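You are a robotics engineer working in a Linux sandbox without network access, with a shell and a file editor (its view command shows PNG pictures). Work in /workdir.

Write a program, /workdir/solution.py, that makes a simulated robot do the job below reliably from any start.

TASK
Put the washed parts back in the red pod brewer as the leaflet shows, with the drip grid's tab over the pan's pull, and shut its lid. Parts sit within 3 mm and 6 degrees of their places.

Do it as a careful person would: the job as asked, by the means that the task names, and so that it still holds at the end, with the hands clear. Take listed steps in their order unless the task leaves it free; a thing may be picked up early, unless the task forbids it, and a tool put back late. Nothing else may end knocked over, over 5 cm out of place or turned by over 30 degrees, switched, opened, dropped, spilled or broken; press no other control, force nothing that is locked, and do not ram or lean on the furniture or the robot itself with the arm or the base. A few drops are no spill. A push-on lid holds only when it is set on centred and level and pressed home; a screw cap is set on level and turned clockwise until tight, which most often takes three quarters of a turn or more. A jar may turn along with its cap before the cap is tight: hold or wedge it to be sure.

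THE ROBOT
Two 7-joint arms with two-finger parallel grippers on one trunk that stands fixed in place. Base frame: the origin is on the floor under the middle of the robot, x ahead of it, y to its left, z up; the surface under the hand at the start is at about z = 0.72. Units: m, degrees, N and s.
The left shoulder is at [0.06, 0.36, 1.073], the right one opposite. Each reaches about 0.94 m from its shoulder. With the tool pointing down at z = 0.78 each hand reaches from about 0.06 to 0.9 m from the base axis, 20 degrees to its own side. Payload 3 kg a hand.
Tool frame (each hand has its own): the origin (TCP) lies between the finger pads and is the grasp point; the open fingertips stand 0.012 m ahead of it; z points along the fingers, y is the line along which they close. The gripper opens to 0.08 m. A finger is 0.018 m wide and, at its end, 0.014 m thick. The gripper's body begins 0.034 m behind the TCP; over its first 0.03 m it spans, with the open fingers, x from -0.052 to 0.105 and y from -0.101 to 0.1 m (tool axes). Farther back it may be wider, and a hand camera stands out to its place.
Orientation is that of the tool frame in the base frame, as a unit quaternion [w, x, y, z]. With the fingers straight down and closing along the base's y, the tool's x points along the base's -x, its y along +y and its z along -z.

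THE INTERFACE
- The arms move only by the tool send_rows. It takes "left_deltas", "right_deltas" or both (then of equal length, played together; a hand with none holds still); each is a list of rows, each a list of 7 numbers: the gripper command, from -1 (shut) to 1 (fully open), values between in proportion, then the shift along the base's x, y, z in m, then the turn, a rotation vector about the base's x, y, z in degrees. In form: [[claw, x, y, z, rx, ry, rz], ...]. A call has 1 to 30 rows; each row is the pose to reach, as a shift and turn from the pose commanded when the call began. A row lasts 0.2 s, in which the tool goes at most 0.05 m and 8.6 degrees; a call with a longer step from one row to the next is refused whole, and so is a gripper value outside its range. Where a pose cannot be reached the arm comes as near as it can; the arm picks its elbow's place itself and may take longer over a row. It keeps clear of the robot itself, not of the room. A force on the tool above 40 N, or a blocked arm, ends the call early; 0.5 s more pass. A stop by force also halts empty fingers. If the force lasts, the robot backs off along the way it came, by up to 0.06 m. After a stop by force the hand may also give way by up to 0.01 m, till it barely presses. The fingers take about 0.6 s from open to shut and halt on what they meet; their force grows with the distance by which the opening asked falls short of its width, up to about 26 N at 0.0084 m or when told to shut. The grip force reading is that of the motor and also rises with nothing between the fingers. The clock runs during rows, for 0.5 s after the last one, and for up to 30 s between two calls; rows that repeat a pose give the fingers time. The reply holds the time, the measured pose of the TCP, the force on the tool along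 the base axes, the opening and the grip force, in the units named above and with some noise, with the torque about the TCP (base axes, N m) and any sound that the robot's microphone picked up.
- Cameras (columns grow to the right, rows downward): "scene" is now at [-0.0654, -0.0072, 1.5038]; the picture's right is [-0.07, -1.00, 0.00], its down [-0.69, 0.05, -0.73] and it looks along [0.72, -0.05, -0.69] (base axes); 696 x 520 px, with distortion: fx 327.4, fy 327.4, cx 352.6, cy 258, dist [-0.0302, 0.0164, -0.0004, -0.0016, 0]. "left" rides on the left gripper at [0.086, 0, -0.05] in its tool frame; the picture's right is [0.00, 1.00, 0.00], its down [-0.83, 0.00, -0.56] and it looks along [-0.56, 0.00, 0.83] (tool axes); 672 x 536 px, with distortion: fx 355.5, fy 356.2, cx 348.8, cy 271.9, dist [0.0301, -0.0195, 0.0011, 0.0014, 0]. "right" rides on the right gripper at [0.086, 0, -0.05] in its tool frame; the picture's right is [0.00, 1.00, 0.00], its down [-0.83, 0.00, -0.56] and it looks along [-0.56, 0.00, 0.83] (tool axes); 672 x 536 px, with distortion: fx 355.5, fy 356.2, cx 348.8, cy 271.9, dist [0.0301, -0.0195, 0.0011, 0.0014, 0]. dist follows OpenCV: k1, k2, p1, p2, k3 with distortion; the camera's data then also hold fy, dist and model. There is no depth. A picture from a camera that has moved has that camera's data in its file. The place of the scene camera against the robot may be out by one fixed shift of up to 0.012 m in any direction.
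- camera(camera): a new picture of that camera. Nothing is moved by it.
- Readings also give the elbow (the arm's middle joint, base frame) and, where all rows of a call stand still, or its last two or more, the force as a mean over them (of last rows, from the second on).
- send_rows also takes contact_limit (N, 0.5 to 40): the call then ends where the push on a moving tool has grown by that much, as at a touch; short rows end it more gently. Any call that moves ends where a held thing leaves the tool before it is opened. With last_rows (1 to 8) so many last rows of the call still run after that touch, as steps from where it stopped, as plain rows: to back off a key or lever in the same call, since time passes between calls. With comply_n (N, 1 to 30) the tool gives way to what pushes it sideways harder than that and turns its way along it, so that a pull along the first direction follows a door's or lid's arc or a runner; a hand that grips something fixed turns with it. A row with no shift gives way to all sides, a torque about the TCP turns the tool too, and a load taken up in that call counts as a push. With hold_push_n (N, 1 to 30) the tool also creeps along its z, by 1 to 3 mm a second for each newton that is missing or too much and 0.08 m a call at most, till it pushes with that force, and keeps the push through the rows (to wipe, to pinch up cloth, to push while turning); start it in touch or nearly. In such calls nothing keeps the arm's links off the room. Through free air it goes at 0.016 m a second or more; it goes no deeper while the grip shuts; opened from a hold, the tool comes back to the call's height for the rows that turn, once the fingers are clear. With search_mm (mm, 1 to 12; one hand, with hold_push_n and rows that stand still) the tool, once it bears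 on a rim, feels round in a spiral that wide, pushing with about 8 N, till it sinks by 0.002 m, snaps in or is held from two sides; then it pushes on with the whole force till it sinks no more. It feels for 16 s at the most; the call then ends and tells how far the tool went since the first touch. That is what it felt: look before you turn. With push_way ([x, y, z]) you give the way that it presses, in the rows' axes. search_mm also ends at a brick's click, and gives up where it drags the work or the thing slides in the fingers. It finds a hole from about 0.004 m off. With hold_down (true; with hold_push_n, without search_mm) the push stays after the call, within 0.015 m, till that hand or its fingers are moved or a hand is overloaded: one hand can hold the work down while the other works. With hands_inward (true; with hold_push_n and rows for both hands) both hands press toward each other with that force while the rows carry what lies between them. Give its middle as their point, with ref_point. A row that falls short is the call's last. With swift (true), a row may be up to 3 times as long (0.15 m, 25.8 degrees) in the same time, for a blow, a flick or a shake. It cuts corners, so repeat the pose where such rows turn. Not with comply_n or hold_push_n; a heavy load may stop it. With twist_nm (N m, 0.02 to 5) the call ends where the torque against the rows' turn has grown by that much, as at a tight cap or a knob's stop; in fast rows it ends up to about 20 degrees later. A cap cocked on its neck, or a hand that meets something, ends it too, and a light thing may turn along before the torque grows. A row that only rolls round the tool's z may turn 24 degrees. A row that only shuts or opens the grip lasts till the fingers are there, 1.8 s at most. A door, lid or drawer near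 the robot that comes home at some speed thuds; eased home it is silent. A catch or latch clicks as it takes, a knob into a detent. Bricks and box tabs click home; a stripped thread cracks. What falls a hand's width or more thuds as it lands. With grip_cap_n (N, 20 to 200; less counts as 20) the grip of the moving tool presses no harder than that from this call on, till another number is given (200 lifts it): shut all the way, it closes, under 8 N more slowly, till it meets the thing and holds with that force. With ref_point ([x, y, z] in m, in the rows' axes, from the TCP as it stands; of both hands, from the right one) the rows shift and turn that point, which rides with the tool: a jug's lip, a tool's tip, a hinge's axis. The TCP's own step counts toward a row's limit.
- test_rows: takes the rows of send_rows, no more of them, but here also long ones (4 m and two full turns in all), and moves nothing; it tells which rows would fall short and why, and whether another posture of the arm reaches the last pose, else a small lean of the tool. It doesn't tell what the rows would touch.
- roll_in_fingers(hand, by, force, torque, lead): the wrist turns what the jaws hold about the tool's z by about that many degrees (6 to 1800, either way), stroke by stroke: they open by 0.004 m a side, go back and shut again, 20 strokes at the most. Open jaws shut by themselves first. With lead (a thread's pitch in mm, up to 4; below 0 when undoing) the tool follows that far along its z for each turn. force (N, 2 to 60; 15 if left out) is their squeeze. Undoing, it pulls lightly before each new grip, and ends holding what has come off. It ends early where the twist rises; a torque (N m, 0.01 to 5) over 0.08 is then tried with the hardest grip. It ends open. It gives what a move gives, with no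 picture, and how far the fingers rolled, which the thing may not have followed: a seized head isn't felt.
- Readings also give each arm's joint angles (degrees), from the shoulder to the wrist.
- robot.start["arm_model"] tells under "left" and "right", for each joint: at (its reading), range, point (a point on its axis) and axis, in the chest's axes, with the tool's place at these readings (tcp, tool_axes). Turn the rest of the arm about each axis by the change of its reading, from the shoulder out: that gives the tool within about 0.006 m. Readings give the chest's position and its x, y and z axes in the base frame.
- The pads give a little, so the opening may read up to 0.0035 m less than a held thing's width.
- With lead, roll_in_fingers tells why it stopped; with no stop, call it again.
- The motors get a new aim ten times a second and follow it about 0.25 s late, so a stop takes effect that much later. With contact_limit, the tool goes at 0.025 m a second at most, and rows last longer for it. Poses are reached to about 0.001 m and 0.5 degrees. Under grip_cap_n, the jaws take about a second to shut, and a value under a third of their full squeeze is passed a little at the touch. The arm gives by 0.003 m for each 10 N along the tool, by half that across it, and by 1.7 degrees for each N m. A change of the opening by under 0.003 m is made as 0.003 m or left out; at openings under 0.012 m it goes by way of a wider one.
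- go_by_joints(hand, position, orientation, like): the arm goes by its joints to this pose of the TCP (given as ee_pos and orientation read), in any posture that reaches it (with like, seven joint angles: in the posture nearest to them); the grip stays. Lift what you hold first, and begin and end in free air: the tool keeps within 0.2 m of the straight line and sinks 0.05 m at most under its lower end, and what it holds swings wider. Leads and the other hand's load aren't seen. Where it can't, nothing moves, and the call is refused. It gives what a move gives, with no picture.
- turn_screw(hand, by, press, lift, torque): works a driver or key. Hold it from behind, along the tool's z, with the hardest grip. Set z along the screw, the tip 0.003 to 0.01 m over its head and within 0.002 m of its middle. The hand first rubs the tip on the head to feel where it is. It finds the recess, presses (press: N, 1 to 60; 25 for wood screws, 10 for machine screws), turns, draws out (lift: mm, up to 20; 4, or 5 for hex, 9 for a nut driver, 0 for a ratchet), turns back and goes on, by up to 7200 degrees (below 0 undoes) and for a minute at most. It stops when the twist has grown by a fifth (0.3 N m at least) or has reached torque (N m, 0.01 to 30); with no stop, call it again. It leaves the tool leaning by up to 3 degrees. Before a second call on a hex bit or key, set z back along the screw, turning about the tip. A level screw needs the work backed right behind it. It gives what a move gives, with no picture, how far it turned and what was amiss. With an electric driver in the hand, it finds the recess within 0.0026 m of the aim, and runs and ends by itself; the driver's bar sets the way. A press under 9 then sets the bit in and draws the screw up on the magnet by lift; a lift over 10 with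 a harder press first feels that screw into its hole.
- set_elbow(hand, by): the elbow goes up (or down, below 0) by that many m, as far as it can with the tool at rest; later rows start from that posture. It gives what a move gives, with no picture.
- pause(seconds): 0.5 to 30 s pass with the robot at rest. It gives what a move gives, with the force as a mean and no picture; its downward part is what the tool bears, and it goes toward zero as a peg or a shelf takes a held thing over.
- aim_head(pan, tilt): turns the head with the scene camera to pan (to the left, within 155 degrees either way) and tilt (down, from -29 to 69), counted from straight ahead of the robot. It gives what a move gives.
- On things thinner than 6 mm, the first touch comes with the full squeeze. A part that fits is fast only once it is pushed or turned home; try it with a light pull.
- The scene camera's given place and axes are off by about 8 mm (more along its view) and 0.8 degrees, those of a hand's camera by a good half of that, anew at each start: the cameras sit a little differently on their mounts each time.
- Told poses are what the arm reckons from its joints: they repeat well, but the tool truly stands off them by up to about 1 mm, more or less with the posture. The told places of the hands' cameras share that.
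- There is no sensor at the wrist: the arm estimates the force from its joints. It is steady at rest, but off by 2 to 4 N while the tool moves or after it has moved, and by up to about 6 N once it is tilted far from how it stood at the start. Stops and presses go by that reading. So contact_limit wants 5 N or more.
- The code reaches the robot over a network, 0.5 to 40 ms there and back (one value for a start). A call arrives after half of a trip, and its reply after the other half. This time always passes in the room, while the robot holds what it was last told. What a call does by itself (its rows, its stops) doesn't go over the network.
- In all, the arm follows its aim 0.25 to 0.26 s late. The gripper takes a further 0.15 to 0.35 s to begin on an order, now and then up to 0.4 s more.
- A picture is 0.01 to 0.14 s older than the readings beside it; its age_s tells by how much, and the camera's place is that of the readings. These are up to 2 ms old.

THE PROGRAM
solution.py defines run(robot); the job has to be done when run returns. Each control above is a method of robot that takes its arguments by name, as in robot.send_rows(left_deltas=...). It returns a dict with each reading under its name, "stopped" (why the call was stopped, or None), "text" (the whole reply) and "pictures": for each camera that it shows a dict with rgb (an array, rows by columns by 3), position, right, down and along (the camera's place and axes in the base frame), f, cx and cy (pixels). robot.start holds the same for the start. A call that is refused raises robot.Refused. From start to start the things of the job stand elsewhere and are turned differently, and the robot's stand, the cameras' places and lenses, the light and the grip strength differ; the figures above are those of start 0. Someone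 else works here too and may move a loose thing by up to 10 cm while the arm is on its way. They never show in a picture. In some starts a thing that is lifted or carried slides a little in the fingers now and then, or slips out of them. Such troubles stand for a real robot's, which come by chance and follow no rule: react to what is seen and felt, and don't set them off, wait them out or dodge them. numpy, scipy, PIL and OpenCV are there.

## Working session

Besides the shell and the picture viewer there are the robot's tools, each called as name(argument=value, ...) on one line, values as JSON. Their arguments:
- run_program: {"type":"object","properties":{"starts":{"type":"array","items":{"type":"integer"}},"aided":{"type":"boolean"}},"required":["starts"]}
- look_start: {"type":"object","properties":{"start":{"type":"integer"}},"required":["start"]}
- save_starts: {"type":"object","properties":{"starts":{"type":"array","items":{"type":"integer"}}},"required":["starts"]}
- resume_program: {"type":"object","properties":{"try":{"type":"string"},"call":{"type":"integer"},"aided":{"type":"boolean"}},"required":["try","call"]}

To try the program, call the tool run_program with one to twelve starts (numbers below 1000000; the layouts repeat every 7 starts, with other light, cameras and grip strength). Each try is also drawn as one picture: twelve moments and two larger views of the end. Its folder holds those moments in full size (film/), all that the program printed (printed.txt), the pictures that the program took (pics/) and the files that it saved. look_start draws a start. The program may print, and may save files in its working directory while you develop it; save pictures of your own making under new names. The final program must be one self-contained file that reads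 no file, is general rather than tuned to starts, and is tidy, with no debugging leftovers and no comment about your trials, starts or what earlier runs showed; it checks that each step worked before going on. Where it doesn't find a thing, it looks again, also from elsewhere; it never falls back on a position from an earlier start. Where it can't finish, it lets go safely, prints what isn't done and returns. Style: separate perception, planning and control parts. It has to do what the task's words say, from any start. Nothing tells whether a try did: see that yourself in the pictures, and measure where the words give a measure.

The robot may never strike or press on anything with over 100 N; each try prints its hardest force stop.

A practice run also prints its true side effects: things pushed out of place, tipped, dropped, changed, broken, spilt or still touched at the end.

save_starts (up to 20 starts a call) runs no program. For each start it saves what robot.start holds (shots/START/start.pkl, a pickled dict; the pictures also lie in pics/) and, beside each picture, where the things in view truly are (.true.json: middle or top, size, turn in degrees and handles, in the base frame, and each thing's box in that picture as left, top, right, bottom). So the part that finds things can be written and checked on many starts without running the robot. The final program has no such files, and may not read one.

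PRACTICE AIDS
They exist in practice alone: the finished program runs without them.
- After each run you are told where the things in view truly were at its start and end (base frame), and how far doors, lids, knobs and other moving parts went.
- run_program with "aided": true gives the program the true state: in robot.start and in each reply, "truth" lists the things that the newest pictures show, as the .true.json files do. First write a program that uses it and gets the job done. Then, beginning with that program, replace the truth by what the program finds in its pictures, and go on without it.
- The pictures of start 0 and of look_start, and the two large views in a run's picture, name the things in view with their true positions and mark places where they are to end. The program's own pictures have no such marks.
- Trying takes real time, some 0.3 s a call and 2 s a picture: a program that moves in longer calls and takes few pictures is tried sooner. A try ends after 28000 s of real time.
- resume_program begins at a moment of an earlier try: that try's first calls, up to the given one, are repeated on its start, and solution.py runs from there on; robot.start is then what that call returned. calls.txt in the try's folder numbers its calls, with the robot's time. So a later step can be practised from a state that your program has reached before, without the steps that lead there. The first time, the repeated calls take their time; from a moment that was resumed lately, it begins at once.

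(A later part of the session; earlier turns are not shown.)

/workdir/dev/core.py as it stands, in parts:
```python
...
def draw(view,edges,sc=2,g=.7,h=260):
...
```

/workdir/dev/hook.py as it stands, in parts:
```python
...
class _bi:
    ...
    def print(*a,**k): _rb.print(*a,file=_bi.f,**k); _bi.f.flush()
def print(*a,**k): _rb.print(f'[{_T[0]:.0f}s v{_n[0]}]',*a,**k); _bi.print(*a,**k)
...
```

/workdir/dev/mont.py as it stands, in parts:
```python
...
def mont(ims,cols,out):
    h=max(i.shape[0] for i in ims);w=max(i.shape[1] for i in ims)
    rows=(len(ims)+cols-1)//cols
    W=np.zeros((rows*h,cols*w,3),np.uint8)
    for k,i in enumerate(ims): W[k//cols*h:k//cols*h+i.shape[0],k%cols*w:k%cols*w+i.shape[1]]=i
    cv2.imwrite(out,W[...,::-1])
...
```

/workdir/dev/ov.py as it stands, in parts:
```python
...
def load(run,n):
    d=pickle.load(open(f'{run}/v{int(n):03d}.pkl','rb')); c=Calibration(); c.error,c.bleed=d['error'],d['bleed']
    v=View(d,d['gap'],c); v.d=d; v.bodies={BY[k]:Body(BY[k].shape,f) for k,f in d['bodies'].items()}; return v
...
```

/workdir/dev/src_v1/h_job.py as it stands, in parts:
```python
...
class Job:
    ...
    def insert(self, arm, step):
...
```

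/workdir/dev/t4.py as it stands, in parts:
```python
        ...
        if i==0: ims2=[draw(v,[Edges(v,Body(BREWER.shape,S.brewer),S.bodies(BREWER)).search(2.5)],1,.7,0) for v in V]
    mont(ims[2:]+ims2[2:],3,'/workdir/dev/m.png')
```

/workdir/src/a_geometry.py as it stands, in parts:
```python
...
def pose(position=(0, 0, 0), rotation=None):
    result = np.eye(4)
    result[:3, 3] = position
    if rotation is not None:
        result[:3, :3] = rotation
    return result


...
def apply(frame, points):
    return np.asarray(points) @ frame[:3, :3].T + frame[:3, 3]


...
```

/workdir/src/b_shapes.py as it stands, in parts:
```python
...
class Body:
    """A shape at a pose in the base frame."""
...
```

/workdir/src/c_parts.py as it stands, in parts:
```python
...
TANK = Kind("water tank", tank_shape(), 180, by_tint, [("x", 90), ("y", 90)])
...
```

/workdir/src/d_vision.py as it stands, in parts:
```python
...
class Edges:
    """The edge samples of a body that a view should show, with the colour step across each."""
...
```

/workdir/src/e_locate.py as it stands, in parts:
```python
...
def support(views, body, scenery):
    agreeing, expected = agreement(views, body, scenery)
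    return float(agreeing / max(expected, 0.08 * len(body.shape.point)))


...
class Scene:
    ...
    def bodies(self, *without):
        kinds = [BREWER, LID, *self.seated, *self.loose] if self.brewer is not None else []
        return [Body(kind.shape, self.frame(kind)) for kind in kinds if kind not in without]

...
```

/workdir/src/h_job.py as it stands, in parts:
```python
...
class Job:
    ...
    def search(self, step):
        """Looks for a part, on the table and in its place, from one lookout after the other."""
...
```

```bash
cd /workdir && grep -n calib runs/022_start8/log.txt | cut -c1-200; awk '/PLAN water tank/{f=1} f' runs/022_start8/log.txt | head -42 | cut -c1-220; echo ......; awk '/PLAN water tank/{f=1} f' runs/022_start15/log.txt | head -30 | cut -c1-220
```

```text
2:[v2 t=14] [v3 t=18] [v4 t=21] [v5 t=24] calib True [0.83, 0.85, 0.87, 0.95, 0.98] [ 0.18 -1.58 -0.71 -0.38 -0.01 -0.01] 0.21
6:[v6 t=37] [v7 t=42] [v8 t=46] [v9 t=49] [v10 t=52] calib True [0.93, 0.81, 0.52, 0.62, 0.94] [-8.57  1.8  -0.5  -0.12  0.94  0.45] 0.4
PLAN water tank at (0.8623,-0.3859,0.7203) yaw -4.0 tilt 0: ('water tank', 'right', 'w 0.003 heading 86 lean 15 stop', None) 0.6s
[v39 t=199] follow water tank True 1.00 [ 1.1 -0.1 -0.3  1. ]
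[v40 t=200] follow water tank True 0.99 [-0.2 -0.3 -0.2  0. ]
  feel False [0.7 0.2 2.3] short [-0.3 -0.1 -0.3]
  gap 0.0031 44.1
[v41 t=212] (brewer 0.42 [0. 0. 0.]) held 0.80 hold [-0.8 -0.   0.1 -0.1 -0.3 -0.2] at [ 1.8  1.9 29.1  0.5 -0.1  0.6] ERR [ 1.  -1.4  0.1] tilt 0.4/1
[v42 t=214] (brewer 0.38 [0. 0. 0.]) held 0.86 hold [-0.8 -0.   0.1 -0.1 -0.3 -0.2] at [-0.6 -0.3 18.4 -0.  -0.   0.1] ERR [ 0.5 -0.6 -0.6] tilt 0.0/0
  feel True [-0.2  0.  -1.6] short [-2.   0.9 14.9]
[v43 t=215] (brewer 0.37 [0. 0. 0.]) held 0.89 hold [-1.1 -0.1 -0.  -0.  -0.1 -0.1] at [-0.8 -0.4 14.  -0.2 -0.   0. ] ERR [ 1.4 -0.5  0. ] tilt 0.0/0
[v44 t=216] (brewer 0.36 [0. 0. 0.]) held 0.86 hold [-1.1 -0.1 -0.  -0.  -0.1 -0.1] at [-0.4 -0.4 18.3 -0.1 -0.1  0. ] ERR [ 0.7 -0.6  0.3] tilt 0.0/0
  feel True [ 0.9 -0.8 -0.4] short [-0.1  1.  14.8]
[v45 t=217] (brewer 0.37 [0. 0. 0.]) held 0.89 hold [-1.1 -0.1 -0.  -0.  -0.1 -0.1] at [ 1.1 -0.1 13.9 -0.2 -0.1  0. ] ERR [ 1.3 -0.4 -0. ] tilt 0.0/0
[v46 t=219] (brewer 0.38 [0. 0. 0.]) held 0.88 hold [-1.1 -0.1  0.   0.  -0.1 -0.2] at [-1.4 -1.3 17.9 -0.2 -0.1  0.1] ERR [ 1.5 -1.3 -0. ] tilt 0.0/0
[v47 t=220] (brewer 0.38 [0. 0. 0.]) held 0.87 hold [-1.1 -0.  -0.2 -0.1 -0.2 -0.1] at [ 0.8  0.2 17.4 -0.1  0.   0. ] ERR [ 1.1 -1.1 -0.6] tilt 0.0/0
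  feel True [-0.4 -0.3 -1.8] short [-0.5  0.9 15. ]
[v48 t=221] (brewer 0.39 [0. 0. 0.]) held 0.89 hold [-1.1 -0.  -0.1 -0.  -0.1 -0.2] at [ 1.7 -0.6 14.3 -0.2 -0.1  0.1] ERR [ 0.8 -0.9  0.3] tilt 0.0/0
[v49 t=222] (brewer 0.38 [0. 0. 0.]) held 0.88 hold [-1.1 -0.  -0.1 -0.  -0.1 -0.2] at [ 0.8  0.7 17.  -0.2 -0.1  0.1] ERR [ 1.  -0.6 -0. ] tilt 0.0/0
[v50 t=224] (brewer 0.37 [0. 0. 0.]) held 0.88 hold [-1.1 -0.1 -0.2 -0.1 -0.1 -0.2] at [-0.6 -0.5 17.8 -0.2 -0.   0.1] ERR [ 1.6 -0.6 -0.2] tilt 0.0/0
[v51 t=225] (brewer 0.38 [0. 0. 0.]) held 0.87 hold [-1.1 -0.1 -0.2 -0.1 -0.1 -0.2] at [-1.1  0.7 18.5 -0.2 -0.   0.1] ERR [ 1.2 -0.4 -0.5] tilt 0.0/0
  feel True [-1.5  0.4  0.9] short [-0.8  2.2 14.8]
[v52 t=226] (brewer 0.36 [0. 0. 0.]) held 0.89 hold [-1.1 -0.1 -0.1  0.  -0.1 -0.2] at [-1.   0.1 13.9 -0.2 -0.1 -0.4] ERR [ 1.2 -1.  -0.1] tilt 0.0/0
[v53 t=227] (brewer 0.37 [0. 0. 0.]) held 0.72 hold [-1.1 -0.1 -0.1 -0.  -0.1 -0.2] at [-2.1  0.8 17.6 -0.2  0.1  0.1] ERR [ 1.4 -1.2 -0.4] tilt 0.0/0
[v54 t=229] (brewer 0.37 [0. 0. 0.]) held 0.87 hold [-1.1 -0.1 -0.1 -0.  -0.1 -0.2] at [-0.1  1.2 18.6 -0.2  0.1  0.1] ERR [ 1.5 -1.  -0.4] tilt 0.0/0
  feel True [-0.7 -0.5  1.4] short [-0.8  0.8 14.8]
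[v55 t=230] (brewer 0.39 [0. 0. 0.]) held 0.89 hold [-1.1  0.  -0.2 -0.1 -0.1 -0.1] at [ 0.6  0.8 14.  -0.1 -0.2 -0. ] ERR [ 1.7 -0.5  0.1] tilt 0.0/0
[v56 t=232] (brewer 0.38 [0. 0. 0.]) held 0.86 hold [-1.1 -0.1 -0.2 -0.1 -0.1 -0.1] at [-0.1  1.1 18.3 -0.2  0.2  0. ] ERR [ 1.5 -1.1  0.4] tilt 0.0/0
[v57 t=233] (brewer 0.38 [0. 0. 0.]) held 0.86 hold [-1.1 -0.1 -0.2 -0.1 -0.1 -0.1] at [ 0.1 -1.5 18.2 -0.2  0.2  0. ] ERR [ 1.4 -0.7  0.2] tilt 0.0/0
  feel True [ 0.1 -1.5  2.2] short [-0.2  1.6 14.8]
[v58 t=234] (brewer 0.39 [0. 0. 0.]) held 0.89 hold [-1.1 -0.1 -0.2 -0.1 -0.1 -0.1] at [ 0.3 -1.3 13.6 -0.3  0.1  0. ] ERR [ 1.7 -1.4 -0.4] tilt 0.0/0
[v59 t=235] (brewer 0.38 [0. 0. 0.]) held 0.89 hold [-1.1 -0.1 -0.2 -0.1 -0.1 -0.1] at [-0.1 -2.  18.1 -0.2  0.2  0. ] ERR [ 1.2 -1.2  0.1] tilt 0.0/0
[v60 t=237] (brewer 0.38 [0. 0. 0.]) held 0.87 hold [-1.1 -0.1 -0.2 -0.1 -0.1 -0.1] at [ 1.3  2.3 17.9 -0.2  0.2  0. ] ERR [ 1.  -1.1 -0. ] tilt 0.0/0
[v61 t=238] (brewer 0.38 [0. 0. 0.]) held 0.88 hold [-1.1 -0.1 -0.2 -0.1 -0.1 -0.1] at [ 1.4  1.1 18.1 -0.2  0.2 -0. ] ERR [ 1.  -1.3  0.1] tilt 0.0/0
  feel True [ 0.8 -1.4  1.7] short [ 0.   1.6 14.8]
[v62 t=239] (brewer 0.38 [0. 0. 0.]) held 0.88 hold [-1.1 -0.1 -0.2 -0.1 -0.1 -0.1] at [ 2.1  1.7 13.8 -0.1  0.1 -0. ] ERR [ 0.7 -0.8 -0.2] tilt 0.0/0
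[v63 t=240] (brewer 0.38 [0. 0. 0.]) held 0.88 hold [-1.1 -0.1 -0.2 -0.1 -0.1 -0.1] at [ 1.1  0.8 18.1 -0.1  0.2  0. ] ERR [ 1.6 -0.6  0.2] tilt 0.0/0
[v64 t=242] (brewer 0.37 [0. 0. 0.]) held 0.89 hold [-1.1 -0.1 -0.1 -0.  -0.1 -0.2] at [-0.9 -1.9 17.6 -0.2  0.1  0.1] ERR [ 1.3 -1.  -0.4] tilt 0.0/0
[v65 t=243] (brewer 0.38 [0. 0. 0.]) held 0.90 hold [-1.1 -0.1 -0.1  0.  -0.1 -0.2] at [-1.  -1.7 18.  -0.2  0.1  0.1] ERR [ 1.2 -0.8 -0. ] tilt 0.0/0
  feel True [ 0.9 -1.4  1.1] short [-1.2  1.8 14.7]
[v66 t=244] (brewer 0.38 [0. 0. 0.]) held 0.76 hold [-1.2 -0.  -0.3 -0.   0.1 -0.1] at [-2.5 -1.  13.7 -0.2  0.3  0. ] ERR [ 1.1 -0.9 -0.3] tilt 0.0/0
[v67 t=246] (brewer 0.37 [0. 0. 0.]) held 0.90 hold [-1.2 -0.1 -0.2 -0.   0.1 -0.2] at [-1.  -2.4 17.6 -0.1 -0.   0.1] ERR [ 1.  -0.5 -0.4] tilt 0.0/0
[v68 t=247] (brewer 0.37 [0. 0. 0.]) held 0.87 hold [-1.2 -0.1 -0.2 -0.   0.1 -0.2] at [-1.3  2.2 18.1 -0.1 -0.   0.1] ERR [ 1.2 -0.9  0.1] tilt 0.0/0
[v69 t=248] (brewer 0.38 [0. 0. 0.]) held 0.87 hold [-1.2 -0.1 -0.2 -0.   0.1 -0.2] at [-1.   1.2 18.6 -0.1 -0.   0.1] ERR [ 1.3 -1.  -0.4] tilt 0.0/0
......
PLAN water tank at (0.8604,-0.3828,0.7202) yaw -3.9 tilt 0: ('water tank', 'right', 'w 0.003 heading 86 lean 15 stop', None) 0.6s
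[v31 t=180] follow water tank True 0.97 [ 1.2 -1.4  0.1  0.9]
[v32 t=181] follow water tank True 0.98 [-0.1 -0.3  0.  -0. ]
  feel False [1.  0.2 0.6] short [0.1 0.2 0.7]
  gap 0.0029 33.5
[v33 t=193] (brewer 0.73 [ 0.5 -0.2  0.5]) held 0.20 hold [ 0.1 -0.  -0.2  0.1  0.   0.2] at [ 0.7  0.4 30.2  0.1  0.1  0.2] ERR [ 0.6  3.  10.5] tilt 0.2/1
[v34 t=195] (brewer 0.63 [-0.   0.2 -0.2]) held 0.20 hold [ 0.1 -0.  -0.2  0.1  0.   0.2] at [-0.3  0.5 17.8  0.3  0.   0.2] ERR [ 0.5  3.2 10. ] tilt 0.3/1
  feel True [ 0.1  2.1 -1.2] short [-0.3  0.2 11.4]
[v35 t=197] (brewer 0.57 [ 0.  0. -0.]) held 0.71 hold [ 1.4  0.1 -0.6  0.1 -0.2  0.7] at [-0.2 -0.8 10.5  0.4  0.2 -0.2] ERR [-0.4  1.8 10.7] tilt 0.0/1
[v36 t=199] (brewer 0.64 [ 0.  -0.1 -0.2]) held 0.29 hold [ 1.4  0.1 -0.6  0.1 -0.2  0.7] at [-1.  -1.6 17.4  0.3  0.1 -0.6] ERR [-0.4  1.2 10.4] tilt 0.0/1
[v37 t=200] (brewer 0.63 [ 0.1 -0.1  0.2]) held 0.33 hold [ 1.4  0.1 -0.6  0.1 -0.2  0.7] at [ 0.  -1.2 18.1 -0.2  0.2 -0.1] ERR [-0.   1.  10.3] tilt 0.0/1
[v38 t=202] (brewer 0.65 [-0.1 -0.   0.1]) held 0.40 hold [ 1.4  0.1 -0.6  0.1 -0.2  0.7] at [-0.1 -0.7 17.6 -0.3  0.2 -0.2] ERR [-0.2  0.6  9.8] tilt 0.0/1
[v39 t=204] (brewer 0.65 [0.4 0.1 0. ]) held 0.48 hold [ 1.4  0.1 -0.6  0.1 -0.2  0.7] at [ 0.1 -0.4 18.1 -0.4  0.  -0.1] ERR [ 0.2  1.2 10.4] tilt 0.0/0
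  feel True [-0.4 -0.2 -3.5] short [-0.7  0.5 10.7]
[v40 t=206] (brewer 0.65 [-0.2  0.2 -0.2]) held 0.85 hold [ 1.   0.3 10.7  0.2 -0.5  0.8] at [ 0.4  3.8 -0.6  0.1 -0.1 -0.1] ERR [ 0.4  4.8 -0.4] tilt 0.0/0
[v41 t=208] (brewer 0.68 [0.2 0.1 0.2]) held 0.70 hold [ 1.   0.3 10.7  0.2 -0.5  0.8] at [ 0.3  3.9  7.6  0.3  0.1 -0. ] ERR [0.8 4.9 0.1] tilt 0.0/0
[v42 t=210] (brewer 0.71 [-0.2 -0.3  0.2]) held 0.58 hold [ 1.   0.3 10.7  0.2 -0.5  0.8] at [ 0.9  1.1 17.1  0.5  0.2 -0.3] ERR [-0.3  5.2 -0.3] tilt 0.0/1
[v43 t=212] (brewer 0.71 [ 0.2  0.1 -0.1]) held 0.71 hold [ 0.7  0.2 10.8  0.4 -0.7  1.1] at [ 1.   0.8 18.2  0.3  0.2 -0.2] ERR [ 0.   5.3 -0.3] tilt 0.0/0
[v44 t=214] (brewer 0.71 [-0.1  0.2  0.2]) held 0.66 hold [ 0.7  0.2 10.7  0.3 -0.7  1. ] at [ 1.1 -0.4 17.8  0.2  0.2 -0.1] ERR [-0.1  5.4 -0.5] tilt 0.0/0
  feel True [ 0.8  1.3 -0.9] short [-0.7  0.7 13.6]
[v45 t=216] (brewer 0.67 [ 0.1 -0.2 -0.3]) held 0.74 hold [ 0.7  0.2 10.8  0.3 -0.8  1.2] at [ 1.6 -0.3 13.2 -0.2 -0.2 -0.3] ERR [ 0.1  4.9 -0.4] tilt 0.0/1
[v46 t=218] (brewer 0.71 [-0.2 -0.1 -0.1]) held 0.71 hold [ 0.6  0.2 10.8  0.4 -0.7  1.2] at [ 0.9 -0.5 18.2  0.6  0.2 -0.3] ERR [ 0.6  5.5 -0.5] tilt 0.0/0
[v47 t=219] (brewer 0.68 [0.1 0.2 0.1]) held 0.69 hold [ 0.6  0.2 10.8  0.4 -0.7  1.2] at [-0.5  0.2 17.4 -0.2 -0.1  0.1] ERR [ 0.1  5.6 -0.3] tilt 0.0/0
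[v48 t=221] (brewer 0.67 [ 0.1 -0.1 -0. ]) held 0.69 hold [ 0.7  0.1 10.7  0.4 -0.8  1.2] at [-1.5  0.2 18.5 -0.1 -0.1  0.2] ERR [ 0.1  5.5 -1.1] tilt 0.0/0
  feel True [ 1.  -0.7 -1.2] short [-0.9  0.3 13.9]
[v49 t=223] (brewer 0.63 [-0.3  0.   0. ]) held 0.72 hold [ 0.7  0.2 10.8  0.4 -0.8  1.2] at [-1.3 -0.  13.2  0.  -0.1  0.2] ERR [ 0.1  5.2 -0.4] tilt 0.0/0
[v50 t=225] (brewer 0.67 [ 0.2  0.1 -0.1]) held 0.70 hold [ 0.7  0.1 10.7  0.4 -0.8  1.2] at [-1.4 -0.  18.4 -0.1 -0.1  0.2] ERR [ 0.2  5.5 -0.3] tilt 0.0/0
[v51 t=227] (brewer 0.68 [ 0.1 -0.2 -0. ]) held 0.72 hold [ 0.7  0.2 10.7  0.3 -0.7  1.1] at [-0.6  1.  17.7 -0.2 -0.1  0.2] ERR [ 0.1  5.3 -1. ] tilt 0.0/0
  feel True [-1.2  1.3  0. ] short [-0.5  0.4 13.8]
[v52 t=228] (brewer 0.66 [-0.   0.1 -0.2]) held 0.69 hold [ 0.7  0.2 10.7  0.3 -0.7  1.1] at [ 0.3  0.6 13.1 -0.2 -0.  -0.2] ERR [ 0.2  5.  -0.8] tilt 0.0/0
```

```bash
cd /workdir && awk '/PLAN water tank/{f=1} f' runs/022_start15/log.txt | sed -n '50,72p' | cut -c1-200; python3 - <<'E'
import sys; sys.path.insert(0,'dev')
from ov import *
ims=[]
for n in (33,41,45):
    v=load('runs/022_start15',n); t=[t for k,t in v.d['truth'].items() if 'water tank' in k][0]; print(t)
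    nxt=load('runs/022_start15',n+1)
    f=v.bodies[TANK].frame
    tf=pose(np.array(t['centre'])-apply(f,TANK.middle))@f
    for fr in (f,tf):
        b=Body(TANK.shape,fr); sc=[x for k,x in v.bodies.items() if k is not TANK]
        e=Edges(v,b,sc).search(2.5); im=draw(v,[e],1,.8,0); cv2.putText(im,f'{n} {support([v],b,sc):.2f}',(3,14),0,.5,(255,0,0),1); ims.append(im[60:,60:-60].copy())
mont(ims,2,'dev/m.png')
E
```

```text
[v67 t=256] (brewer 0.24 [0. 0. 0.]) held 0.73 hold [ 0.6  0.2 10.5  0.4 -0.4  1.2] at [ 2.6 -1.3 13.1 -0.2 -0.3  0.3] ERR [-0.2  4.7 -0.4] tilt 0.0/0
Setback: the water tank does not go in.
[v68 t=260] find brewer 0.67 (0.7320,0.0107,0.7199) yaw -6.2 tilt 0 1.7s
track True 0.77 (0.7320,0.0106,0.7198) yaw -6.2 tilt 0
[v69 t=269] (brewer 0.14 [0. 0. 0.]) held 0.91 hold [5.3 0.7 8.8 0.2 0.  0.1] at [  81.8 -280.2    9.9   -0.5   -0.4    7.7] ERR [-0.5  0.5 -0.4] tilt 0.0/0
  feel False [ 0.2  0.7 -1.6] short [0.4 0.5 0.8]

PLAN water tank at (0.8120,-0.3694,0.7200) yaw 0.0 tilt 0: ('water tank', 'right', 'w 0.003 heading 90 lean 15 stop', None) 0.6s
[v70 t=281] follow water tank True 0.94 [-0.1  0.4  0.3  0.3]
[v71 t=283] follow water tank True 0.96 [-0.1 -0.1 -0.1 -0. ]
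  feel False [ 0.   0.1 -0.8] short [-0.1 -0.7 -0.4]
  gap 0.0029 32.9
[v72 t=296] (brewer 0.74 [-0.2 -0.3  0.3]) held 0.86 hold [-0.2  0.5 -0.2 -0.2  0.2 -0.1] at [ 0.4  0.3 29.3 -0.3  0.2  0.4] ERR [-0.8  0.5  0.4] tilt 0.0/0
[v73 t=297] (brewer 0.62 [0.2 0.3 0.2]) held 0.87 hold [-0.2  0.5 -0.2 -0.2  0.2 -0.1] at [-0.   0.1 17.9 -0.2  0.1  0.4] ERR [-0.1  0.6  0.3] tilt 0.0/0
  feel False [ 0.8 -1.  -1.4] short [-0.8  0.3  0.9]
[v74 t=299] (brewer 0.63 [-0.1  0.  -0. ]) held 0.85 hold [-0.3  0.4  0.  -0.2 -0.   0.2] at [ 0.5  0.1 -0.   0.1 -0.2 -0.4] ERR [-0.2  1.1  0.4] tilt 0.0/0
[v75 t=302] (brewer 0.91 [ 0.1  0.1 -0.1]) placed water tank 0.85 [ 0.6 -0.4 -0.6 -0.1 -0.1 -0.6] ERR [-0.8  1.1 -0.3] tilt 0.2/0
placed water tank 0.75 [ 0.4 -0.4 -0.1 -0.  -0.  -0.2] ERR [-1.   0.9  0.2] tilt 0.0/0

PLAN water filter at (0.6252,-0.2412,0.7200) yaw 0.0 tilt 0: ('water filter', 'right', 'w 0.02 heading 45 lean 15 stop', None) 1.0s
[v76 t=307] follow water filter True 0.99 [-0.2 -0.2 -0.3  0.1]
[v77 t=309] follow water filter True 0.94 [-0.1  0.4  0.1 -0.3]
  feel False [ 1.7 -0.4 -1.8] short [-0.7 -0.3  0.5]
{'name': 'slim water tank', 'centre': [0.762, -0.09, 0.832], 'size': [0.054, 0.104, 0.16], 'yaw': -96.0, 'tilt': 1, 'foot_top_z': [0.752, 0.913]}
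{'name': 'slim water tank', 'centre': [0.762, -0.088, 0.82], 'size': [0.054, 0.104, 0.16], 'yaw': -96.0, 'tilt': 0, 'foot_top_z': [0.74, 0.901]}
{'name': 'slim water tank', 'centre': [0.763, -0.092, 0.826], 'size': [0.054, 0.104, 0.16], 'yaw': -96.0, 'tilt': 1, 'foot_top_z': [0.746, 0.907]}
```

View /workdir/dev/m.png

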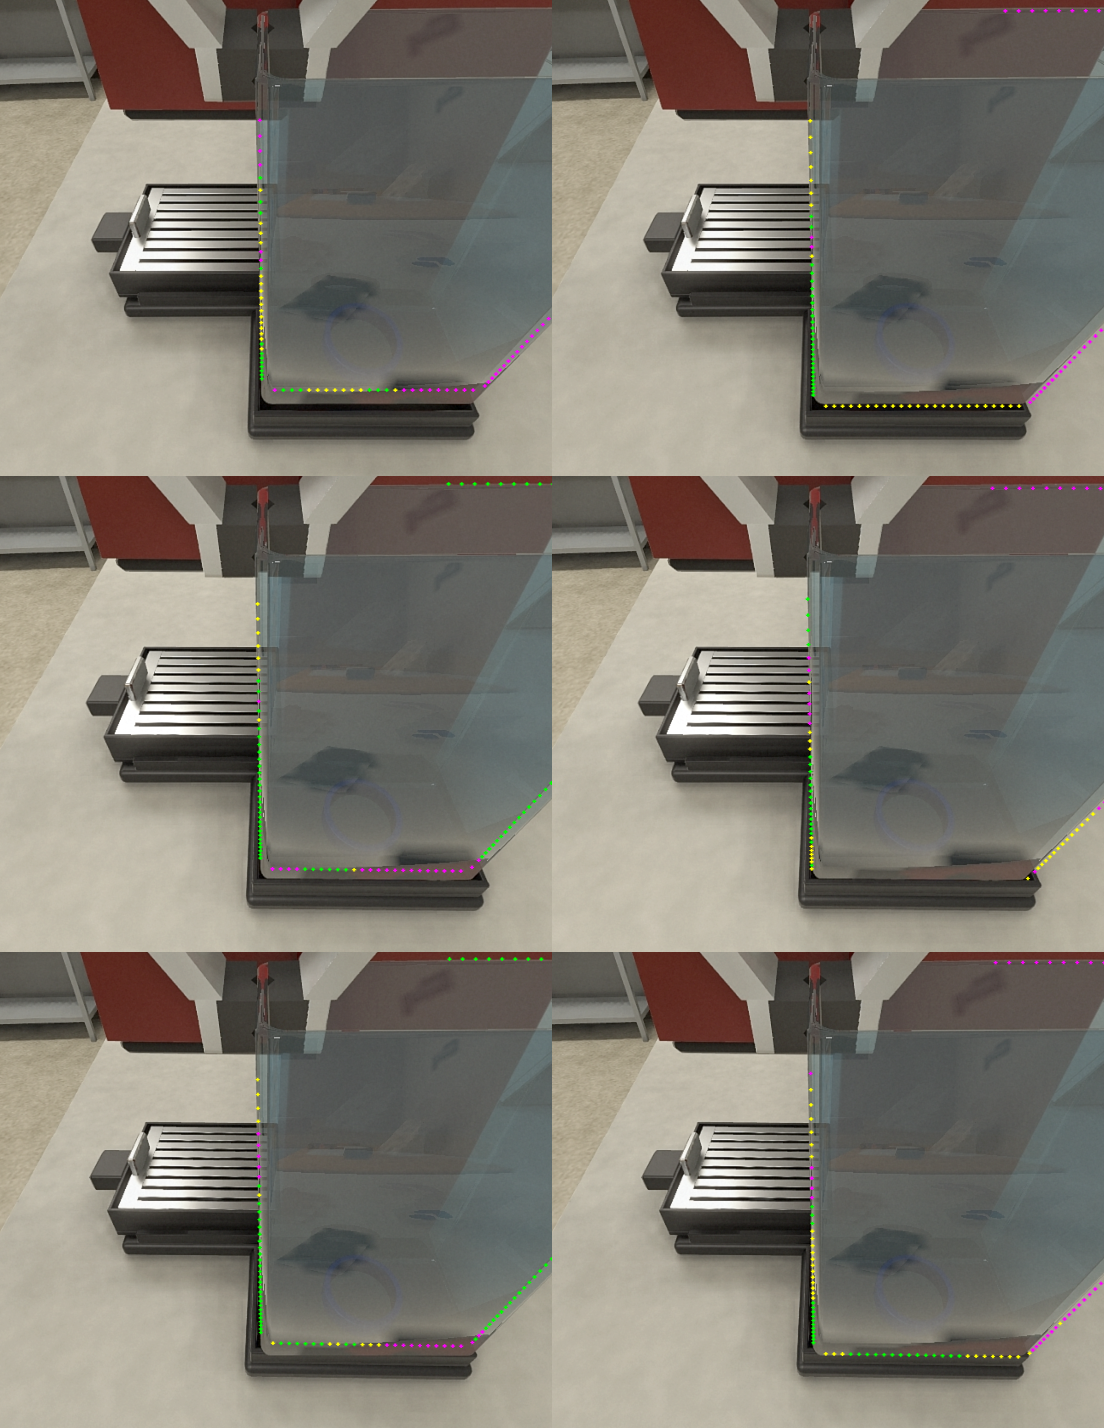

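```bash
cd /workdir && cat src/d_vision.py src/b_shapes.py
```

```text
# ======================================================================================
# Perception: pictures and edges
# ======================================================================================

MOUNT = pose((0.086, 0, -0.05), np.array([[0, 1, 0], [-0.8264, 0, -0.5631], [-0.5631, 0, 0.8264]]).T)


def finger_shape(gap):
    """What the fingers hide from their own camera, in the tool frame."""
    shape = Shape()
    for sign in (1, -1):
        inner = gap / 2 - 0.002
        shape.box(both(0.012), (sign * inner, sign * (inner + 0.020)), (-0.015, 0.014), "robot", outline=False)
        shape.box(both(0.014), (sign * inner, sign * (inner + 0.034)), (-0.040, -0.004), "robot", outline=False)
    return shape.done()


class Calibration:
    """A hand camera's pose relative to its told pose, and the pixels by which bright bleeds into dark."""

    def __init__(self):
        self.error, self.bleed = np.eye(4), 0.3


class View:
    """A picture from a hand camera."""

    def __init__(self, picture, gap, calibration):
        self.rgb = picture["rgb"].astype(np.float32) / 255
        axes = np.column_stack([picture["right"], picture["down"], picture["along"]])
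        self.told = pose(picture["position"], Rotation.from_matrix(axes).as_matrix())
        self.tool = self.told @ inverse(MOUNT)
        self.calibration = calibration
        self.focal = np.array([picture["f"], picture.get("fy", picture["f"])])
        self.centre = np.array([picture["cx"], picture["cy"]])
        self.lens = np.asarray(picture.get("dist", np.zeros(5)), float)
        self.fingers = Body(finger_shape(gap), self.tool)

    @property
    def camera(self):
        return self.told @ self.calibration.error

    def pixels(self, local):
        """Projects points that are given in the camera's frame."""
        k1, k2, p1, p2, k3 = self.lens
        depth = np.maximum(local[..., 2], 1e-3)
        x, y = np.clip(local[..., 0] / depth, -1.3, 1.3), np.clip(local[..., 1] / depth, -1.3, 1.3)
        r2 = x * x + y * y
        gain = 1 + r2 * (k1 + r2 * (k2 + r2 * k3)) + 2 * (p1 * y + p2 * x)
        return np.stack([x * gain + p2 * r2, y * gain + p1 * r2], axis=-1) * self.focal + self.centre

    def project(self, points):
        return self.pixels(apply(inverse(self.camera), points))

    def shows(self, pixels, margin=6):
        return ((pixels >= margin) & (pixels < np.array(self.rgb.shape[1::-1]) - margin)).all(axis=-1)

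    def sample(self, pixels):
        grid = pixels.astype(np.float32)
        return cv2.remap(self.rgb, grid[..., 0], grid[..., 1], cv2.INTER_LINEAR, borderMode=cv2.BORDER_REPLICATE)

    def table_colour(self):
        points = [(x, y, TABLE_HEIGHT) for x in np.arange(*TABLE_AREA[0], 0.01) for y in np.arange(*TABLE_AREA[1], 0.01)]
        pixels = self.project(np.array(points))
        pixels = pixels[self.shows(pixels)]
        colours = self.sample(pixels[None])[0] if len(pixels) > 20 else self.rgb[::16, ::16].reshape(-1, 3)
        low, high = np.percentile(colours.min(axis=1), (55, 90))
        return np.median(colours[(colours.min(axis=1) >= low) & (colours.min(axis=1) <= high)], axis=0)


def trace(eye, targets, bodies):
    """Depth and colour of what is seen toward each target, and the depth of glass on the way."""
    rays = unit(targets - eye)
    depth, glass = np.full((2, len(rays)), np.inf)
    colour = np.tile(COLOURS["table"], (len(rays), 1))
    for body in bodies:
        reach, tone = body.shape.hit(apply(inverse(body.frame), eye), rays @ body.frame[:3, :3])
        if body.shape.is_glass:
            glass = np.minimum(glass, reach)
        else:
            colour[reach < depth] = tone[reach < depth]
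            depth = np.minimum(depth, reach)
    colour[glass < depth] = colour[glass < depth] * COLOURS["glass"] + GLASS_SHEEN
    return depth, colour, glass


class Edges:
    """The edge samples of a body that a view should show, with the colour step across each."""

    def __init__(self, view, body, others=(), stride=1):
        shape, camera = body.shape, view.camera
        eye = apply(inverse(body.frame), camera[:3, 3])
        index = np.arange(0, len(shape.point), stride)
        point, tangent, first, second = (a[index] for a in (shape.point, shape.tangent, shape.first, shape.second))
        radius, side, is_mark = shape.radius[index, None], shape.side[index], shape.is_mark[index]
        sight = eye - point
        sight_across = sight - dot(sight, tangent)[:, None] * tangent
        lateral = unit(np.cross(tangent, sight_across))
        lateral *= np.where(side != 0, side, np.sign(dot(lateral, first + second * ~is_mark[:, None])))[:, None]
        sine = np.minimum(radius / np.linalg.norm(sight_across, axis=1, keepdims=True), 1)
        normal = sine * unit(sight_across) + np.sqrt(1 - sine ** 2) * lateral
        on_outline = (dot(normal, first) >= 0) & (dot(normal, second) >= 0)
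        keep = np.where(is_mark, dot(unit(sight), second) > 0.2, on_outline)
        surface = point + radius * normal
        keep &= view.shows(view.project(apply(body.frame, surface)))
        corner = np.where(side[:, None] != 0, surface, point + radius * (first + second))
        index, surface, corner, lateral, tangent, is_mark = (
            a[keep] for a in (index, surface, corner, lateral, tangent, is_mark))

        distance = np.linalg.norm(corner - eye, axis=1)
        probes = np.vstack([corner - 0.0004 * lateral, corner + 0.0004 * lateral, corner + 0.0018 * lateral])
        depth, colour, glass = trace(camera[:3, 3], apply(body.frame, probes), [body, view.fingers, *others])
        colour = colour.reshape(3, -1, 3)
        cover = (depth if shape.is_glass else np.minimum(depth, glass)).reshape(3, -1)
        inner, outer = np.where(is_mark[:, None], [shape.inner[index], shape.outer[index]], colour[:2])
        if is_fallen(body.frame) and body.lowest() < TABLE_HEIGHT + 0.005:       # it lies in its own shadow
            outer[(outer == COLOURS["table"]).all(axis=1)] *= 0.75
        keep = (cover[:2] > distance - 0.004 - shape.radius[index] / 4).all(axis=0) & ~np.isnan(colour).any(axis=(0, 2))
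        keep &= is_mark | (np.abs(colour[2] - colour[1]).max(axis=1) < 0.1)
        keep &= np.linalg.norm(outer - inner, axis=1) > 0.15

        self.view = view
        self.inner, self.outer, self.cue = inner[keep], outer[keep], (outer - inner)[keep]
        self.polarity = np.sign(self.cue.sum(axis=1)) * ~is_mark[keep]
        self.points = apply(body.frame, surface[keep])
        self.pixel = view.project(self.points)
        self.along = unit(view.project(self.points + 1e-3 * tangent[keep] @ body.frame[:3, :3].T) - self.pixel)
        outward = view.project(self.points + 1e-3 * lateral[keep] @ body.frame[:3, :3].T) - self.pixel
        self.normal = self.along[:, ::-1] * (1, -1)
        self.normal *= np.sign(dot(self.normal, outward))[:, None]

    def __len__(self):
        return len(self.points)

    def search(self, reach):
        """Finds each edge in the picture, within `reach` pixels of where it is expected."""
        self.offset, self.found = np.zeros(len(self)), np.zeros(len(self), bool)
        if not len(self):
            return self
        steps = np.arange(-reach - 3, reach + 3.01, 0.5)
        line = self.pixel[:, None] + steps[:, None] * self.normal[:, None]
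        colours = sum(self.view.sample(line + s * self.along[:, None]) for s in (-2, -1, 0, 1, 2)) / 5
        signal = dot(colours, (self.cue / dot(self.cue, self.cue)[:, None])[:, None])
        kernel = np.arange(-5, 6) * np.exp(-np.arange(-5, 6) ** 2 / 8)
        slope = cv2.filter2D(signal, -1, kernel[None] / kernel[6:].sum())[:, 5:-5]
        steps = steps[6:-6]
        left, middle, right = slope[:, :-2], slope[:, 1:-1], slope[:, 2:]
        merit = np.where((middle >= left) & (middle > right), np.minimum(middle, 0.6), 0)
        pick = np.arange(len(self)), (merit * np.exp(-(steps / reach) ** 2)).argmax(axis=1)
        bend = np.minimum(left[pick] - 2 * middle[pick] + right[pick], -1e-9)
        self.found = merit[pick] > 0.15
        self.offset = steps[pick[1]] + 0.25 * (left[pick] - right[pick]) / bend
        self.offset += self.view.calibration.bleed * self.polarity
        return self

    def gradient(self):
        """How far each sample moves across its edge, in pixels for each metre of a base-frame shift."""
        camera = self.view.camera
        local = apply(inverse(camera), self.points)
        across = self.normal * self.view.focal / local[:, 2:]
        return np.column_stack([across, -dot(across, local[:, :2]) / local[:, 2]]) @ camera[:3, :3].T


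# ======================================================================================
# Perception: models of the things
# ======================================================================================

COLOURS = {
    "table": (0.76, 0.76, 0.73), "black": (0.16, 0.16, 0.16), "red": (0.50, 0.13, 0.12),
    "blue": (0.14, 0.24, 0.56), "steel": (0.55, 0.56, 0.55), "cream": (0.72, 0.71, 0.65),
    "shade": (0.35, 0.35, 0.33), "glass": (0.30, 0.47, 0.54), "robot": (np.nan,) * 3,
}
GLASS_SHEEN = 0.22


class Shape:
    """Boxes and upright cylinders, with sample points along the edges that can be seen.

    An outline sample lies on the axis of a rounded edge between two faces and counts where the
    edge is a silhouette. A mark is a border between two colours on a surface.
    """

    def __init__(self, spacing=0.004):
        self.spacing = spacing
        self.solids = []
        self._parts = []

    def _add(self, point, tangent, first, second, radius=0.0, side=0.0, mark=None):
        colours = [COLOURS[name] for name in mark] if mark else [0, 0]
        columns = [np.broadcast_to(v, point.shape) for v in (point, tangent, first, second, *colours)]
        self._parts.append(np.column_stack(columns + [np.full((len(point), 2), (radius, side))]))

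    def _along(self, start, end):
        start, end = np.asarray(start, float), np.asarray(end, float)
        count = max(1, round(np.linalg.norm(end - start) / self.spacing))
        steps = (np.arange(count) + 0.5) / count
        return start + steps[:, None] * (end - start), unit(end - start)

    def _around(self, radius):
        count = round(2 * np.pi * radius / self.spacing)
        angles = 2 * np.pi * np.arange(count) / count
        radial = np.column_stack([np.cos(angles), np.sin(angles), 0 * angles])
        return radial, np.cross(UP, radial)

    def box_edges(self, x, y, z, bevel, top_bevel=None):
        corners, axes = np.sort([x, y, z]).T, np.eye(3)
        for axis, i, j in itertools.product(range(3), (0, 1), (0, 1)):
            a, b = (axis + 1) % 3, (axis + 2) % 3
            first, second = (2 * i - 1) * axes[a], (2 * j - 1) * axes[b]
            radius = top_bevel if top_bevel is not None and (first + second)[2] > 0 else bevel
            ends = corners + [[bevel], [-bevel]] * axes[axis]
            ends[:, a], ends[:, b] = corners[i, a], corners[j, b]
            self._add(*self._along(*(ends - radius * (first + second))), first, second, radius)
        return self

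    def box(self, x, y, z, colour, bevel=0.0, outline=True):
        self.solids.append((False, *np.sort([x, y, z]).T, colour))
        return self.box_edges(x, y, z, bevel) if outline else self

    def walls(self, x, y, z, thickness, colour, outline=True):
        for sign, wall_x, wall_y in zip((1, -1), x, y):
            self.box((wall_x, wall_x + sign * thickness), y, z, colour, outline=outline)
            self.box(x, (wall_y, wall_y + sign * thickness), z, colour, outline=outline)
        return self

    def cylinder(self, radius, z, colour, bevel=0.0):
        self.solids.append((True, np.array([-radius, -radius, z[0]]), np.array([radius, radius, z[1]]), colour))
        radial, tangent = self._around(radius)
        for sign, height in zip((-1, 1), z):
            centre = (radius - bevel) * radial + (height - sign * bevel) * UP
            self._add(centre, tangent, radial, sign * UP, bevel)
            self._add(*self._along((z[0] + bevel) * UP, (z[1] - bevel) * UP), 0, 0, radius, sign)
        return self

    def line_mark(self, start, end, across, before, beyond):
        """On a top face: the colour changes from `before` to `beyond` in the direction `across`."""
        self._add(*self._along(start, end), across, UP, mark=(before, beyond))
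        return self

    def ring_mark(self, centre, radius, inside, outside):
        radial, tangent = self._around(radius)
        self._add(centre + radius * radial, tangent, radial, UP, mark=(inside, outside))
        return self

    def band_mark(self, radius, height, below, above):
        radial, tangent = self._around(radius)
        self._add(height * UP + radius * radial, tangent, UP, radial, mark=(below, above))
        return self

    def done(self):
        table = np.vstack(self._parts) if self._parts else np.zeros((0, 20))
        self.point, self.tangent, self.first, self.second, self.inner, self.outer = np.split(table[:, :18], 6, axis=1)
        self.radius, self.side = table[:, 18], table[:, 19]
        self.is_mark = self.inner.any(axis=1)
        self.is_round, self.low, self.high = (np.array([s[i] for s in self.solids]) for i in range(3))
        self.colours = np.array([COLOURS[s[3]] for s in self.solids])
        self.is_glass = self.solids[0][3] == "glass"
        self.bounds = np.array([self.low.min(axis=0), self.high.max(axis=0)])
        inside = np.abs(self.point[:, 2] - self.bounds[:, 2].mean()) + self.radius < np.ptp(self.bounds[:, 2]) / 2
        hull = ~self.is_mark & ((self.side == 0) | ((self.side > 0) & inside))
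        self.balls = self.point[hull], self.radius[hull]
        return self

    def hit(self, eye, rays):
        """Distance along each ray to the first solid that it meets, and that solid's colour."""
        with np.errstate(divide="ignore", invalid="ignore"):
            ends = (np.stack([self.low, self.high]) - eye)[:, None] / rays[None, :, None]
        near, far = ends.min(axis=0).max(axis=2), ends.max(axis=0).min(axis=2)
        if self.is_round.any():
            a, b = dot(rays[:, :2], rays[:, :2])[:, None] + 1e-12, (rays[:, :2] @ eye[:2])[:, None]
            root = b * b - a * (eye[:2] @ eye[:2] - self.high[:, 0] ** 2)
            half = np.sqrt(np.maximum(root, 0))
            near = np.where(self.is_round, np.maximum(near, (-b - half) / a), near)
            far = np.where(self.is_round, np.minimum(far, (-b + half) / a), far)
        near = np.where((near < far) & (near > 0), near, np.inf)
        return near.min(axis=1), self.colours[near.argmin(axis=1)]

    def distance(self, points):
        """Distance from each point to the nearest solid."""
        beyond = np.abs(points[:, None] - (self.low + self.high) / 2) - (self.high - self.low) / 2
        beyond = np.maximum(beyond, 0)
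        across = np.hypot(beyond[..., 0], beyond[..., 1])
        radial = np.maximum(np.hypot(points[:, 0], points[:, 1])[:, None] - self.high[:, 0], 0)
        return np.hypot(np.where(self.is_round, radial, across), beyond[..., 2]).min(axis=1)


def both(half):
    return -half, half


class Body:
    """A shape at a pose in the base frame."""

    def __init__(self, shape, frame):
        self.shape, self.frame = shape, frame

    def distance(self, points):
        return self.shape.distance(apply(inverse(self.frame), points))

    def lowest(self):
        points, radius = self.shape.balls
        return float(np.min(apply(self.frame, points)[:, 2] - radius))
```

```bash
cd /workdir && awk '/PLAN drip pan/{f=1} /PLAN water tank/{f=0} f' runs/022_start8/log.txt | sed -e 's/hold \[[^]]*\]//' | cut -c1-190 | tail -42; echo ...; awk '/PLAN pod holder/{n++} n>=2' runs/022_start8/log.txt | head -22 | cut -c1-200;  awk '/PLAN pod holder/{n++} n>=4' runs/022_start8/log.txt | head -22 | cut -c1-200
```

```text
PLAN drip pan at (0.6796,0.2717,0.7202) yaw 43.0 tilt 0: ('drip pan', 'left', 'w 0.031 heading 43 lean 18 stop', None) 0.6s
[v14 t=107] follow drip pan True 0.98 [ 1.7 -0.7 -0.7  0.5]
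[v15 t=109] follow drip grid True 0.90 [-1.6 -1.8 -1.  -0.5]
follow drip pan True 0.86 [ 0.2 -1.3 -0.5  0.1]
  feel False [1.  0.6 0.4] short [-0.   0.4 -0.2]
  gap 0.0321 43.9
[v16 t=123] (brewer 0.88 [ 3.1 -0.3  0.3]) held 0.96  at [-41.9  -0.8  26.7   0.1  -0.2  -0.3] ERR [-1.4  0.4 -2. ] tilt 0.4/0
[v17 t=124] (brewer 0.87 [ 3.  -0.3  0.2]) held 0.93  at [-39.9  -0.1  14.9   0.1  -0.2  -0.3] ERR [-1.3  0.9 -1.7] tilt 0.4/0
  feel True [1.6 1.3 0. ] short [ 0.4 -1.1  6. ]
[v18 t=126] (brewer 0.88 [ 3.1 -0.3  0.3]) held 0.78  at [-38.7  -1.2   7.9  -0.2  -0.9  -0.1] ERR [-0.4  1.7 -1.9] tilt 1.1/1
[v19 t=128] (brewer 0.88 [ 3.  -0.2  0.3]) held 0.92  at [-39.9   1.2  15.4   0.2  -0.2   0. ] ERR [-1.2  1.  -2.2] tilt 0.5/1
[v20 t=129] (brewer 0.88 [ 3.  -0.3  0.2]) held 0.93  at [-39.8   0.2  15.2   0.2  -0.2   0. ] ERR [-1.2  1.  -2.4] tilt 0.5/1
  feel False [2.  2.6 1. ] short [-0.5  0.2 -0.1]
[v21 t=131] (brewer 0.88 [ 3.1 -0.4  0.2]) held 0.85  at [-39.9   1.2   1.    0.1  -0.2   0.7] ERR [-0.2  0.9 -1.6] tilt 0.4/1
  feel True [ 1.4  2.3 -0.8] short [-9.4  1.7  0.2]
[v22 t=134] (brewer 0.88 [ 3.2 -1.   0.2]) held 0.62  at [-8.6  1.1  0.4 -0.2  0.1  0.3] ERR [-1.   1.7 -2.1] tilt 0.1/0
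[v23 t=138] (brewer 0.88 [ 3.3 -1.2  0.2]) held 0.93  at [-39.7  -0.9  16.4   0.2  -0.5  -0.5] ERR [-1.2  1.  -1.3] tilt 0.7/1
[v24 t=140] (brewer 0.87 [ 3.4 -1.2  0.2]) held 0.90  at [-38.6   0.3  15.2   0.1   0.1   0.1] ERR [-0.9  1.1 -1.4] tilt 0.2/0
  feel False [ 1.5 -0.2  0.5] short [-0.1  0.1 -0.3]
[v25 t=142] (brewer 0.88 [ 3.3 -1.2  0.2]) held 0.85  at [-38.9   0.1   0.1   0.1   0.1   0. ] ERR [-1.2  0.9 -1.5] tilt 0.2/0
  feel True [0.8 1.1 0.4] short [-2.5 -0.2 -0.4]
[v26 t=145] (brewer 0.88 [ 3.7 -1.3  0.2]) held 0.91  at [-0.3 -0.1 -0.4 -0.   0.2  0.3] ERR [-1.8  1.6 -1.8] tilt 0.1/0
[v27 t=149] (brewer 0.29 [0. 0. 0.]) [v28 t=149] (brewer 0.88 [ 3.7 -1.2  0.2]) placed drip pan 0.91 [-1.  -2.1  0.2  0.1  0.7 -0.1] ERR [-1.6 -1.2 -0.1] tilt 0.6/0
placed drip pan 0.73 [-0.9 -1.5 -0.  -0.   0.   0.2] ERR [-1.6 -0.7 -0.5] tilt 0.2/0

PLAN drip grid at (0.8375,0.1888,0.7193) yaw -24.3 tilt 0: ('drip grid', 'left', 'w 0.032 heading -24 lean 28 stop', None) 0.6s
[v29 t=158] follow drip grid True 0.88 [ 1.   3.2 -0.5  1.1]
[v30 t=160] follow drip grid True 0.77 [-2.4 -0.2 -0.9  0.1]
  feel False [ 1.4 -0.2  0.1] short [-0.   0.8 -0.7]
  gap 0.0313 44.3
[v31 t=175] (brewer 0.89 [ 3.7 -1.3  0.2]) held 0.95  at [-16.8   1.2  23.6  -0.1   3.6   0.1] ERR [-2.3  0.9 -1.1] tilt 3.4/4
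[v32 t=176] (brewer 0.89 [ 3.7 -1.3  0.2]) held 0.90  at [-4.  -0.9 14.2 -0.1  3.7  0.1] ERR [-2.7  0.5 -0.5] tilt 3.6/4
[v33 t=178] (brewer 0.89 [ 3.7 -1.3  0.2]) held 0.92  at [-4.2  0.2 14.3 -0.1  3.7  0.1] ERR [-2.8  0.6 -0.4] tilt 3.6/4
  feel False [-0.4  0.6  0.6] short [ 0.6 -0.1 -0. ]
[v34 t=179] (brewer 0.88 [ 3.7 -1.2  0.2]) held 0.96  at [-3.2 -0.   4.8  0.2  3.4  0. ] ERR [-1.8  1.3 -0.9] tilt 3.3/3
  feel False [-0.6  0.  -0.2] short [-0.3  0.4 -0.3]
[v35 t=181] (brewer 0.88 [ 3.7 -1.3  0.2]) held 0.91  at [0.8 0.5 4.6 0.1 3.4 0.1] ERR [-2.8  1.4 -1.1] tilt 3.3/3
  feel True [1.5 0.8 3.2] short [ 0.2 -0.1  1.7]
[v36 t=183] (brewer 0.88 [ 3.7 -1.3  0.2]) held 0.98  at [ 0.8 -0.   0.9  0.2  0.4 -0. ] ERR [-2.4  0.9 -0.8] tilt 0.4/0
[v37 t=187] (brewer 0.34 [0. 0. 0.]) [v38 t=187] (brewer 0.88 [ 3.7 -1.3  0.2]) placed drip grid 0.61 [-0.1 -1.4  0.8 -0.1 -0.1 -0.4] ERR [-3.5 -0.3  0.2] tilt 0.2/0
placed drip grid 0.6 [ 0.2 -1.   0.2 -0.  -0.  -0.2] ERR [-3.1  0.1 -0.4] tilt 0.2/0

...
PLAN pod holder at (0.7341,0.2673,0.7200) yaw 0.0 tilt 0: ('pod holder', 'left', 'w 0.051 heading -0 lean 15 stop', None) 0.5s
[v154 t=544] follow pod holder True 1.00 [ 1.1  2.  -1.  -1.8]
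[v155 t=545] follow pod holder True 1.00 [-0.  -0.6 -0.9  0.2]
  feel False [-1.6 -1.1  1.4] short [-0.6  0.2  0.2]
  gap 0.0502 44.0
[v156 t=562] (brewer 0.31 [0. 0. 0.]) held 0.92 hold [ 0.9 -3.   0.1 -0.4 -0.1 -0.1] at [-1.9 -2.5 68.9  0.3  0.1 -0.2] ERR [-2.4 -3.7 -2. ] tilt 0.0/0
[v157 t=565] (brewer 0.32 [0. 0. 0.]) held 0.88 hold [ 0.9 -3.2  0.1 -0.6 -0.1  0.1] at [ 0.3 -0.1 57.4  0.5  0.1 -0.3] ERR [-1.9 -3.6 -1.6] tilt 0.0/0
[v158 t=566] (brewer 0.31 [0. 0. 0.]) held 0.86 hold [ 0.9 -3.2  0.1 -0.6 -0.1  0.1] at [ 0.2  0.6 56.9  0.  -0.   0.2] ERR [-1.9 -3.6 -2. ] tilt 0.0/0
  feel True [0.7 0.5 0.5] short [-0.6  0.2 37.8]
[v159 t=568] (brewer 0.29 [0. 0. 0.]) held 0.85 hold [ 0.9 -3.2 -0.  -0.6  0.2  0.2] at [-0.6  0.3 46.2  0.1  0.3  0.1] ERR [-1.6 -3.9 -1.8] tilt 0.0/0
[v160 t=569] (brewer 0.26 [0. 0. 0.]) held 0.87 hold [ 0.9 -3.2 -0.  -0.6  0.2  0.2] at [ 0.3  0.7 56.5  0.1  0.3  0. ] ERR [-1.6 -3.6 -1.4] tilt 0.0/0
[v161 t=570] (brewer 0.33 [0. 0. 0.]) held 0.88 hold [ 0.9 -3.2 -0.  -0.6  0.2  0.2] at [-0.5 -0.6 57.8  0.1  0.3  0.1] ERR [-1.5 -3.8 -1.2] tilt 0.0/0
[v162 t=572] (brewer 0.28 [0. 0. 0.]) held 0.88 hold [ 0.9 -3.2 -0.  -0.6  0.2  0.2] at [-0.2  0.5 56.7  0.1  0.3  0.1] ERR [-2.2 -3.7 -1.2] tilt 0.0/0
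  feel True [ 1.1 -0.4  0.3] short [-0.1  0.1 37.7]
[v163 t=573] (brewer 0.31 [0. 0. 0.]) held 0.86 hold [ 0.9 -3.2 -0.1 -0.7  0.3  0.3] at [-0.4  0.3 45.9  0.1  0.4  0. ] ERR [-2.3 -2.9 -2. ] tilt 0.0/0
[v164 t=575] (brewer 0.28 [0. 0. 0.]) held 0.87 hold [ 0.9 -3.2 -0.1 -0.7  0.3  0.3] at [-0.2  0.6 56.4  0.1  0.3  0.1] ERR [-2.2 -3.6 -1.5] tilt 0.0/0
[v165 t=576] (brewer 0.29 [0. 0. 0.]) held 0.86 hold [ 0.9 -3.2 -0.1 -0.7  0.3  0.3] at [ 1.  -0.2 57.2  0.1  0.4  0. ] ERR [-2.  -3.5 -1.7] tilt 0.0/0
  feel True [-0.2 -0.2  1. ] short [ 0.2 -0.4 38.9]
[v166 t=578] (brewer 0.29 [0. 0. 0.]) held 0.86 hold [ 0.9 -3.2 -0.1 -0.7  0.3  0.3] at [ 1.1 -0.2 47.1  0.1  0.4  0.1] ERR [-1.8 -3.6 -1.8] tilt 0.0/0
[v167 t=579] (brewer 0.38 [0. 0. 0.]) held 0.87 hold [ 0.9 -3.2 -0.1 -0.7  0.3  0.3] at [ 1.3 -0.  57.7  0.1  0.4  0. ] ERR [-1.7 -3.4 -1.3] tilt 0.0/0
[v168 t=581] (brewer 0.32 [0. 0. 0.]) held 0.88 hold [ 0.9 -3.2 -0.1 -0.7  0.3  0.3] at [-1.3 -0.2 56.9  0.1  0.4  0. ] ERR [-2.3 -3.3 -2.1] tilt 0.0/0
  feel True [0.1 0.2 2.8] short [-0.  -1.  34.1]
```

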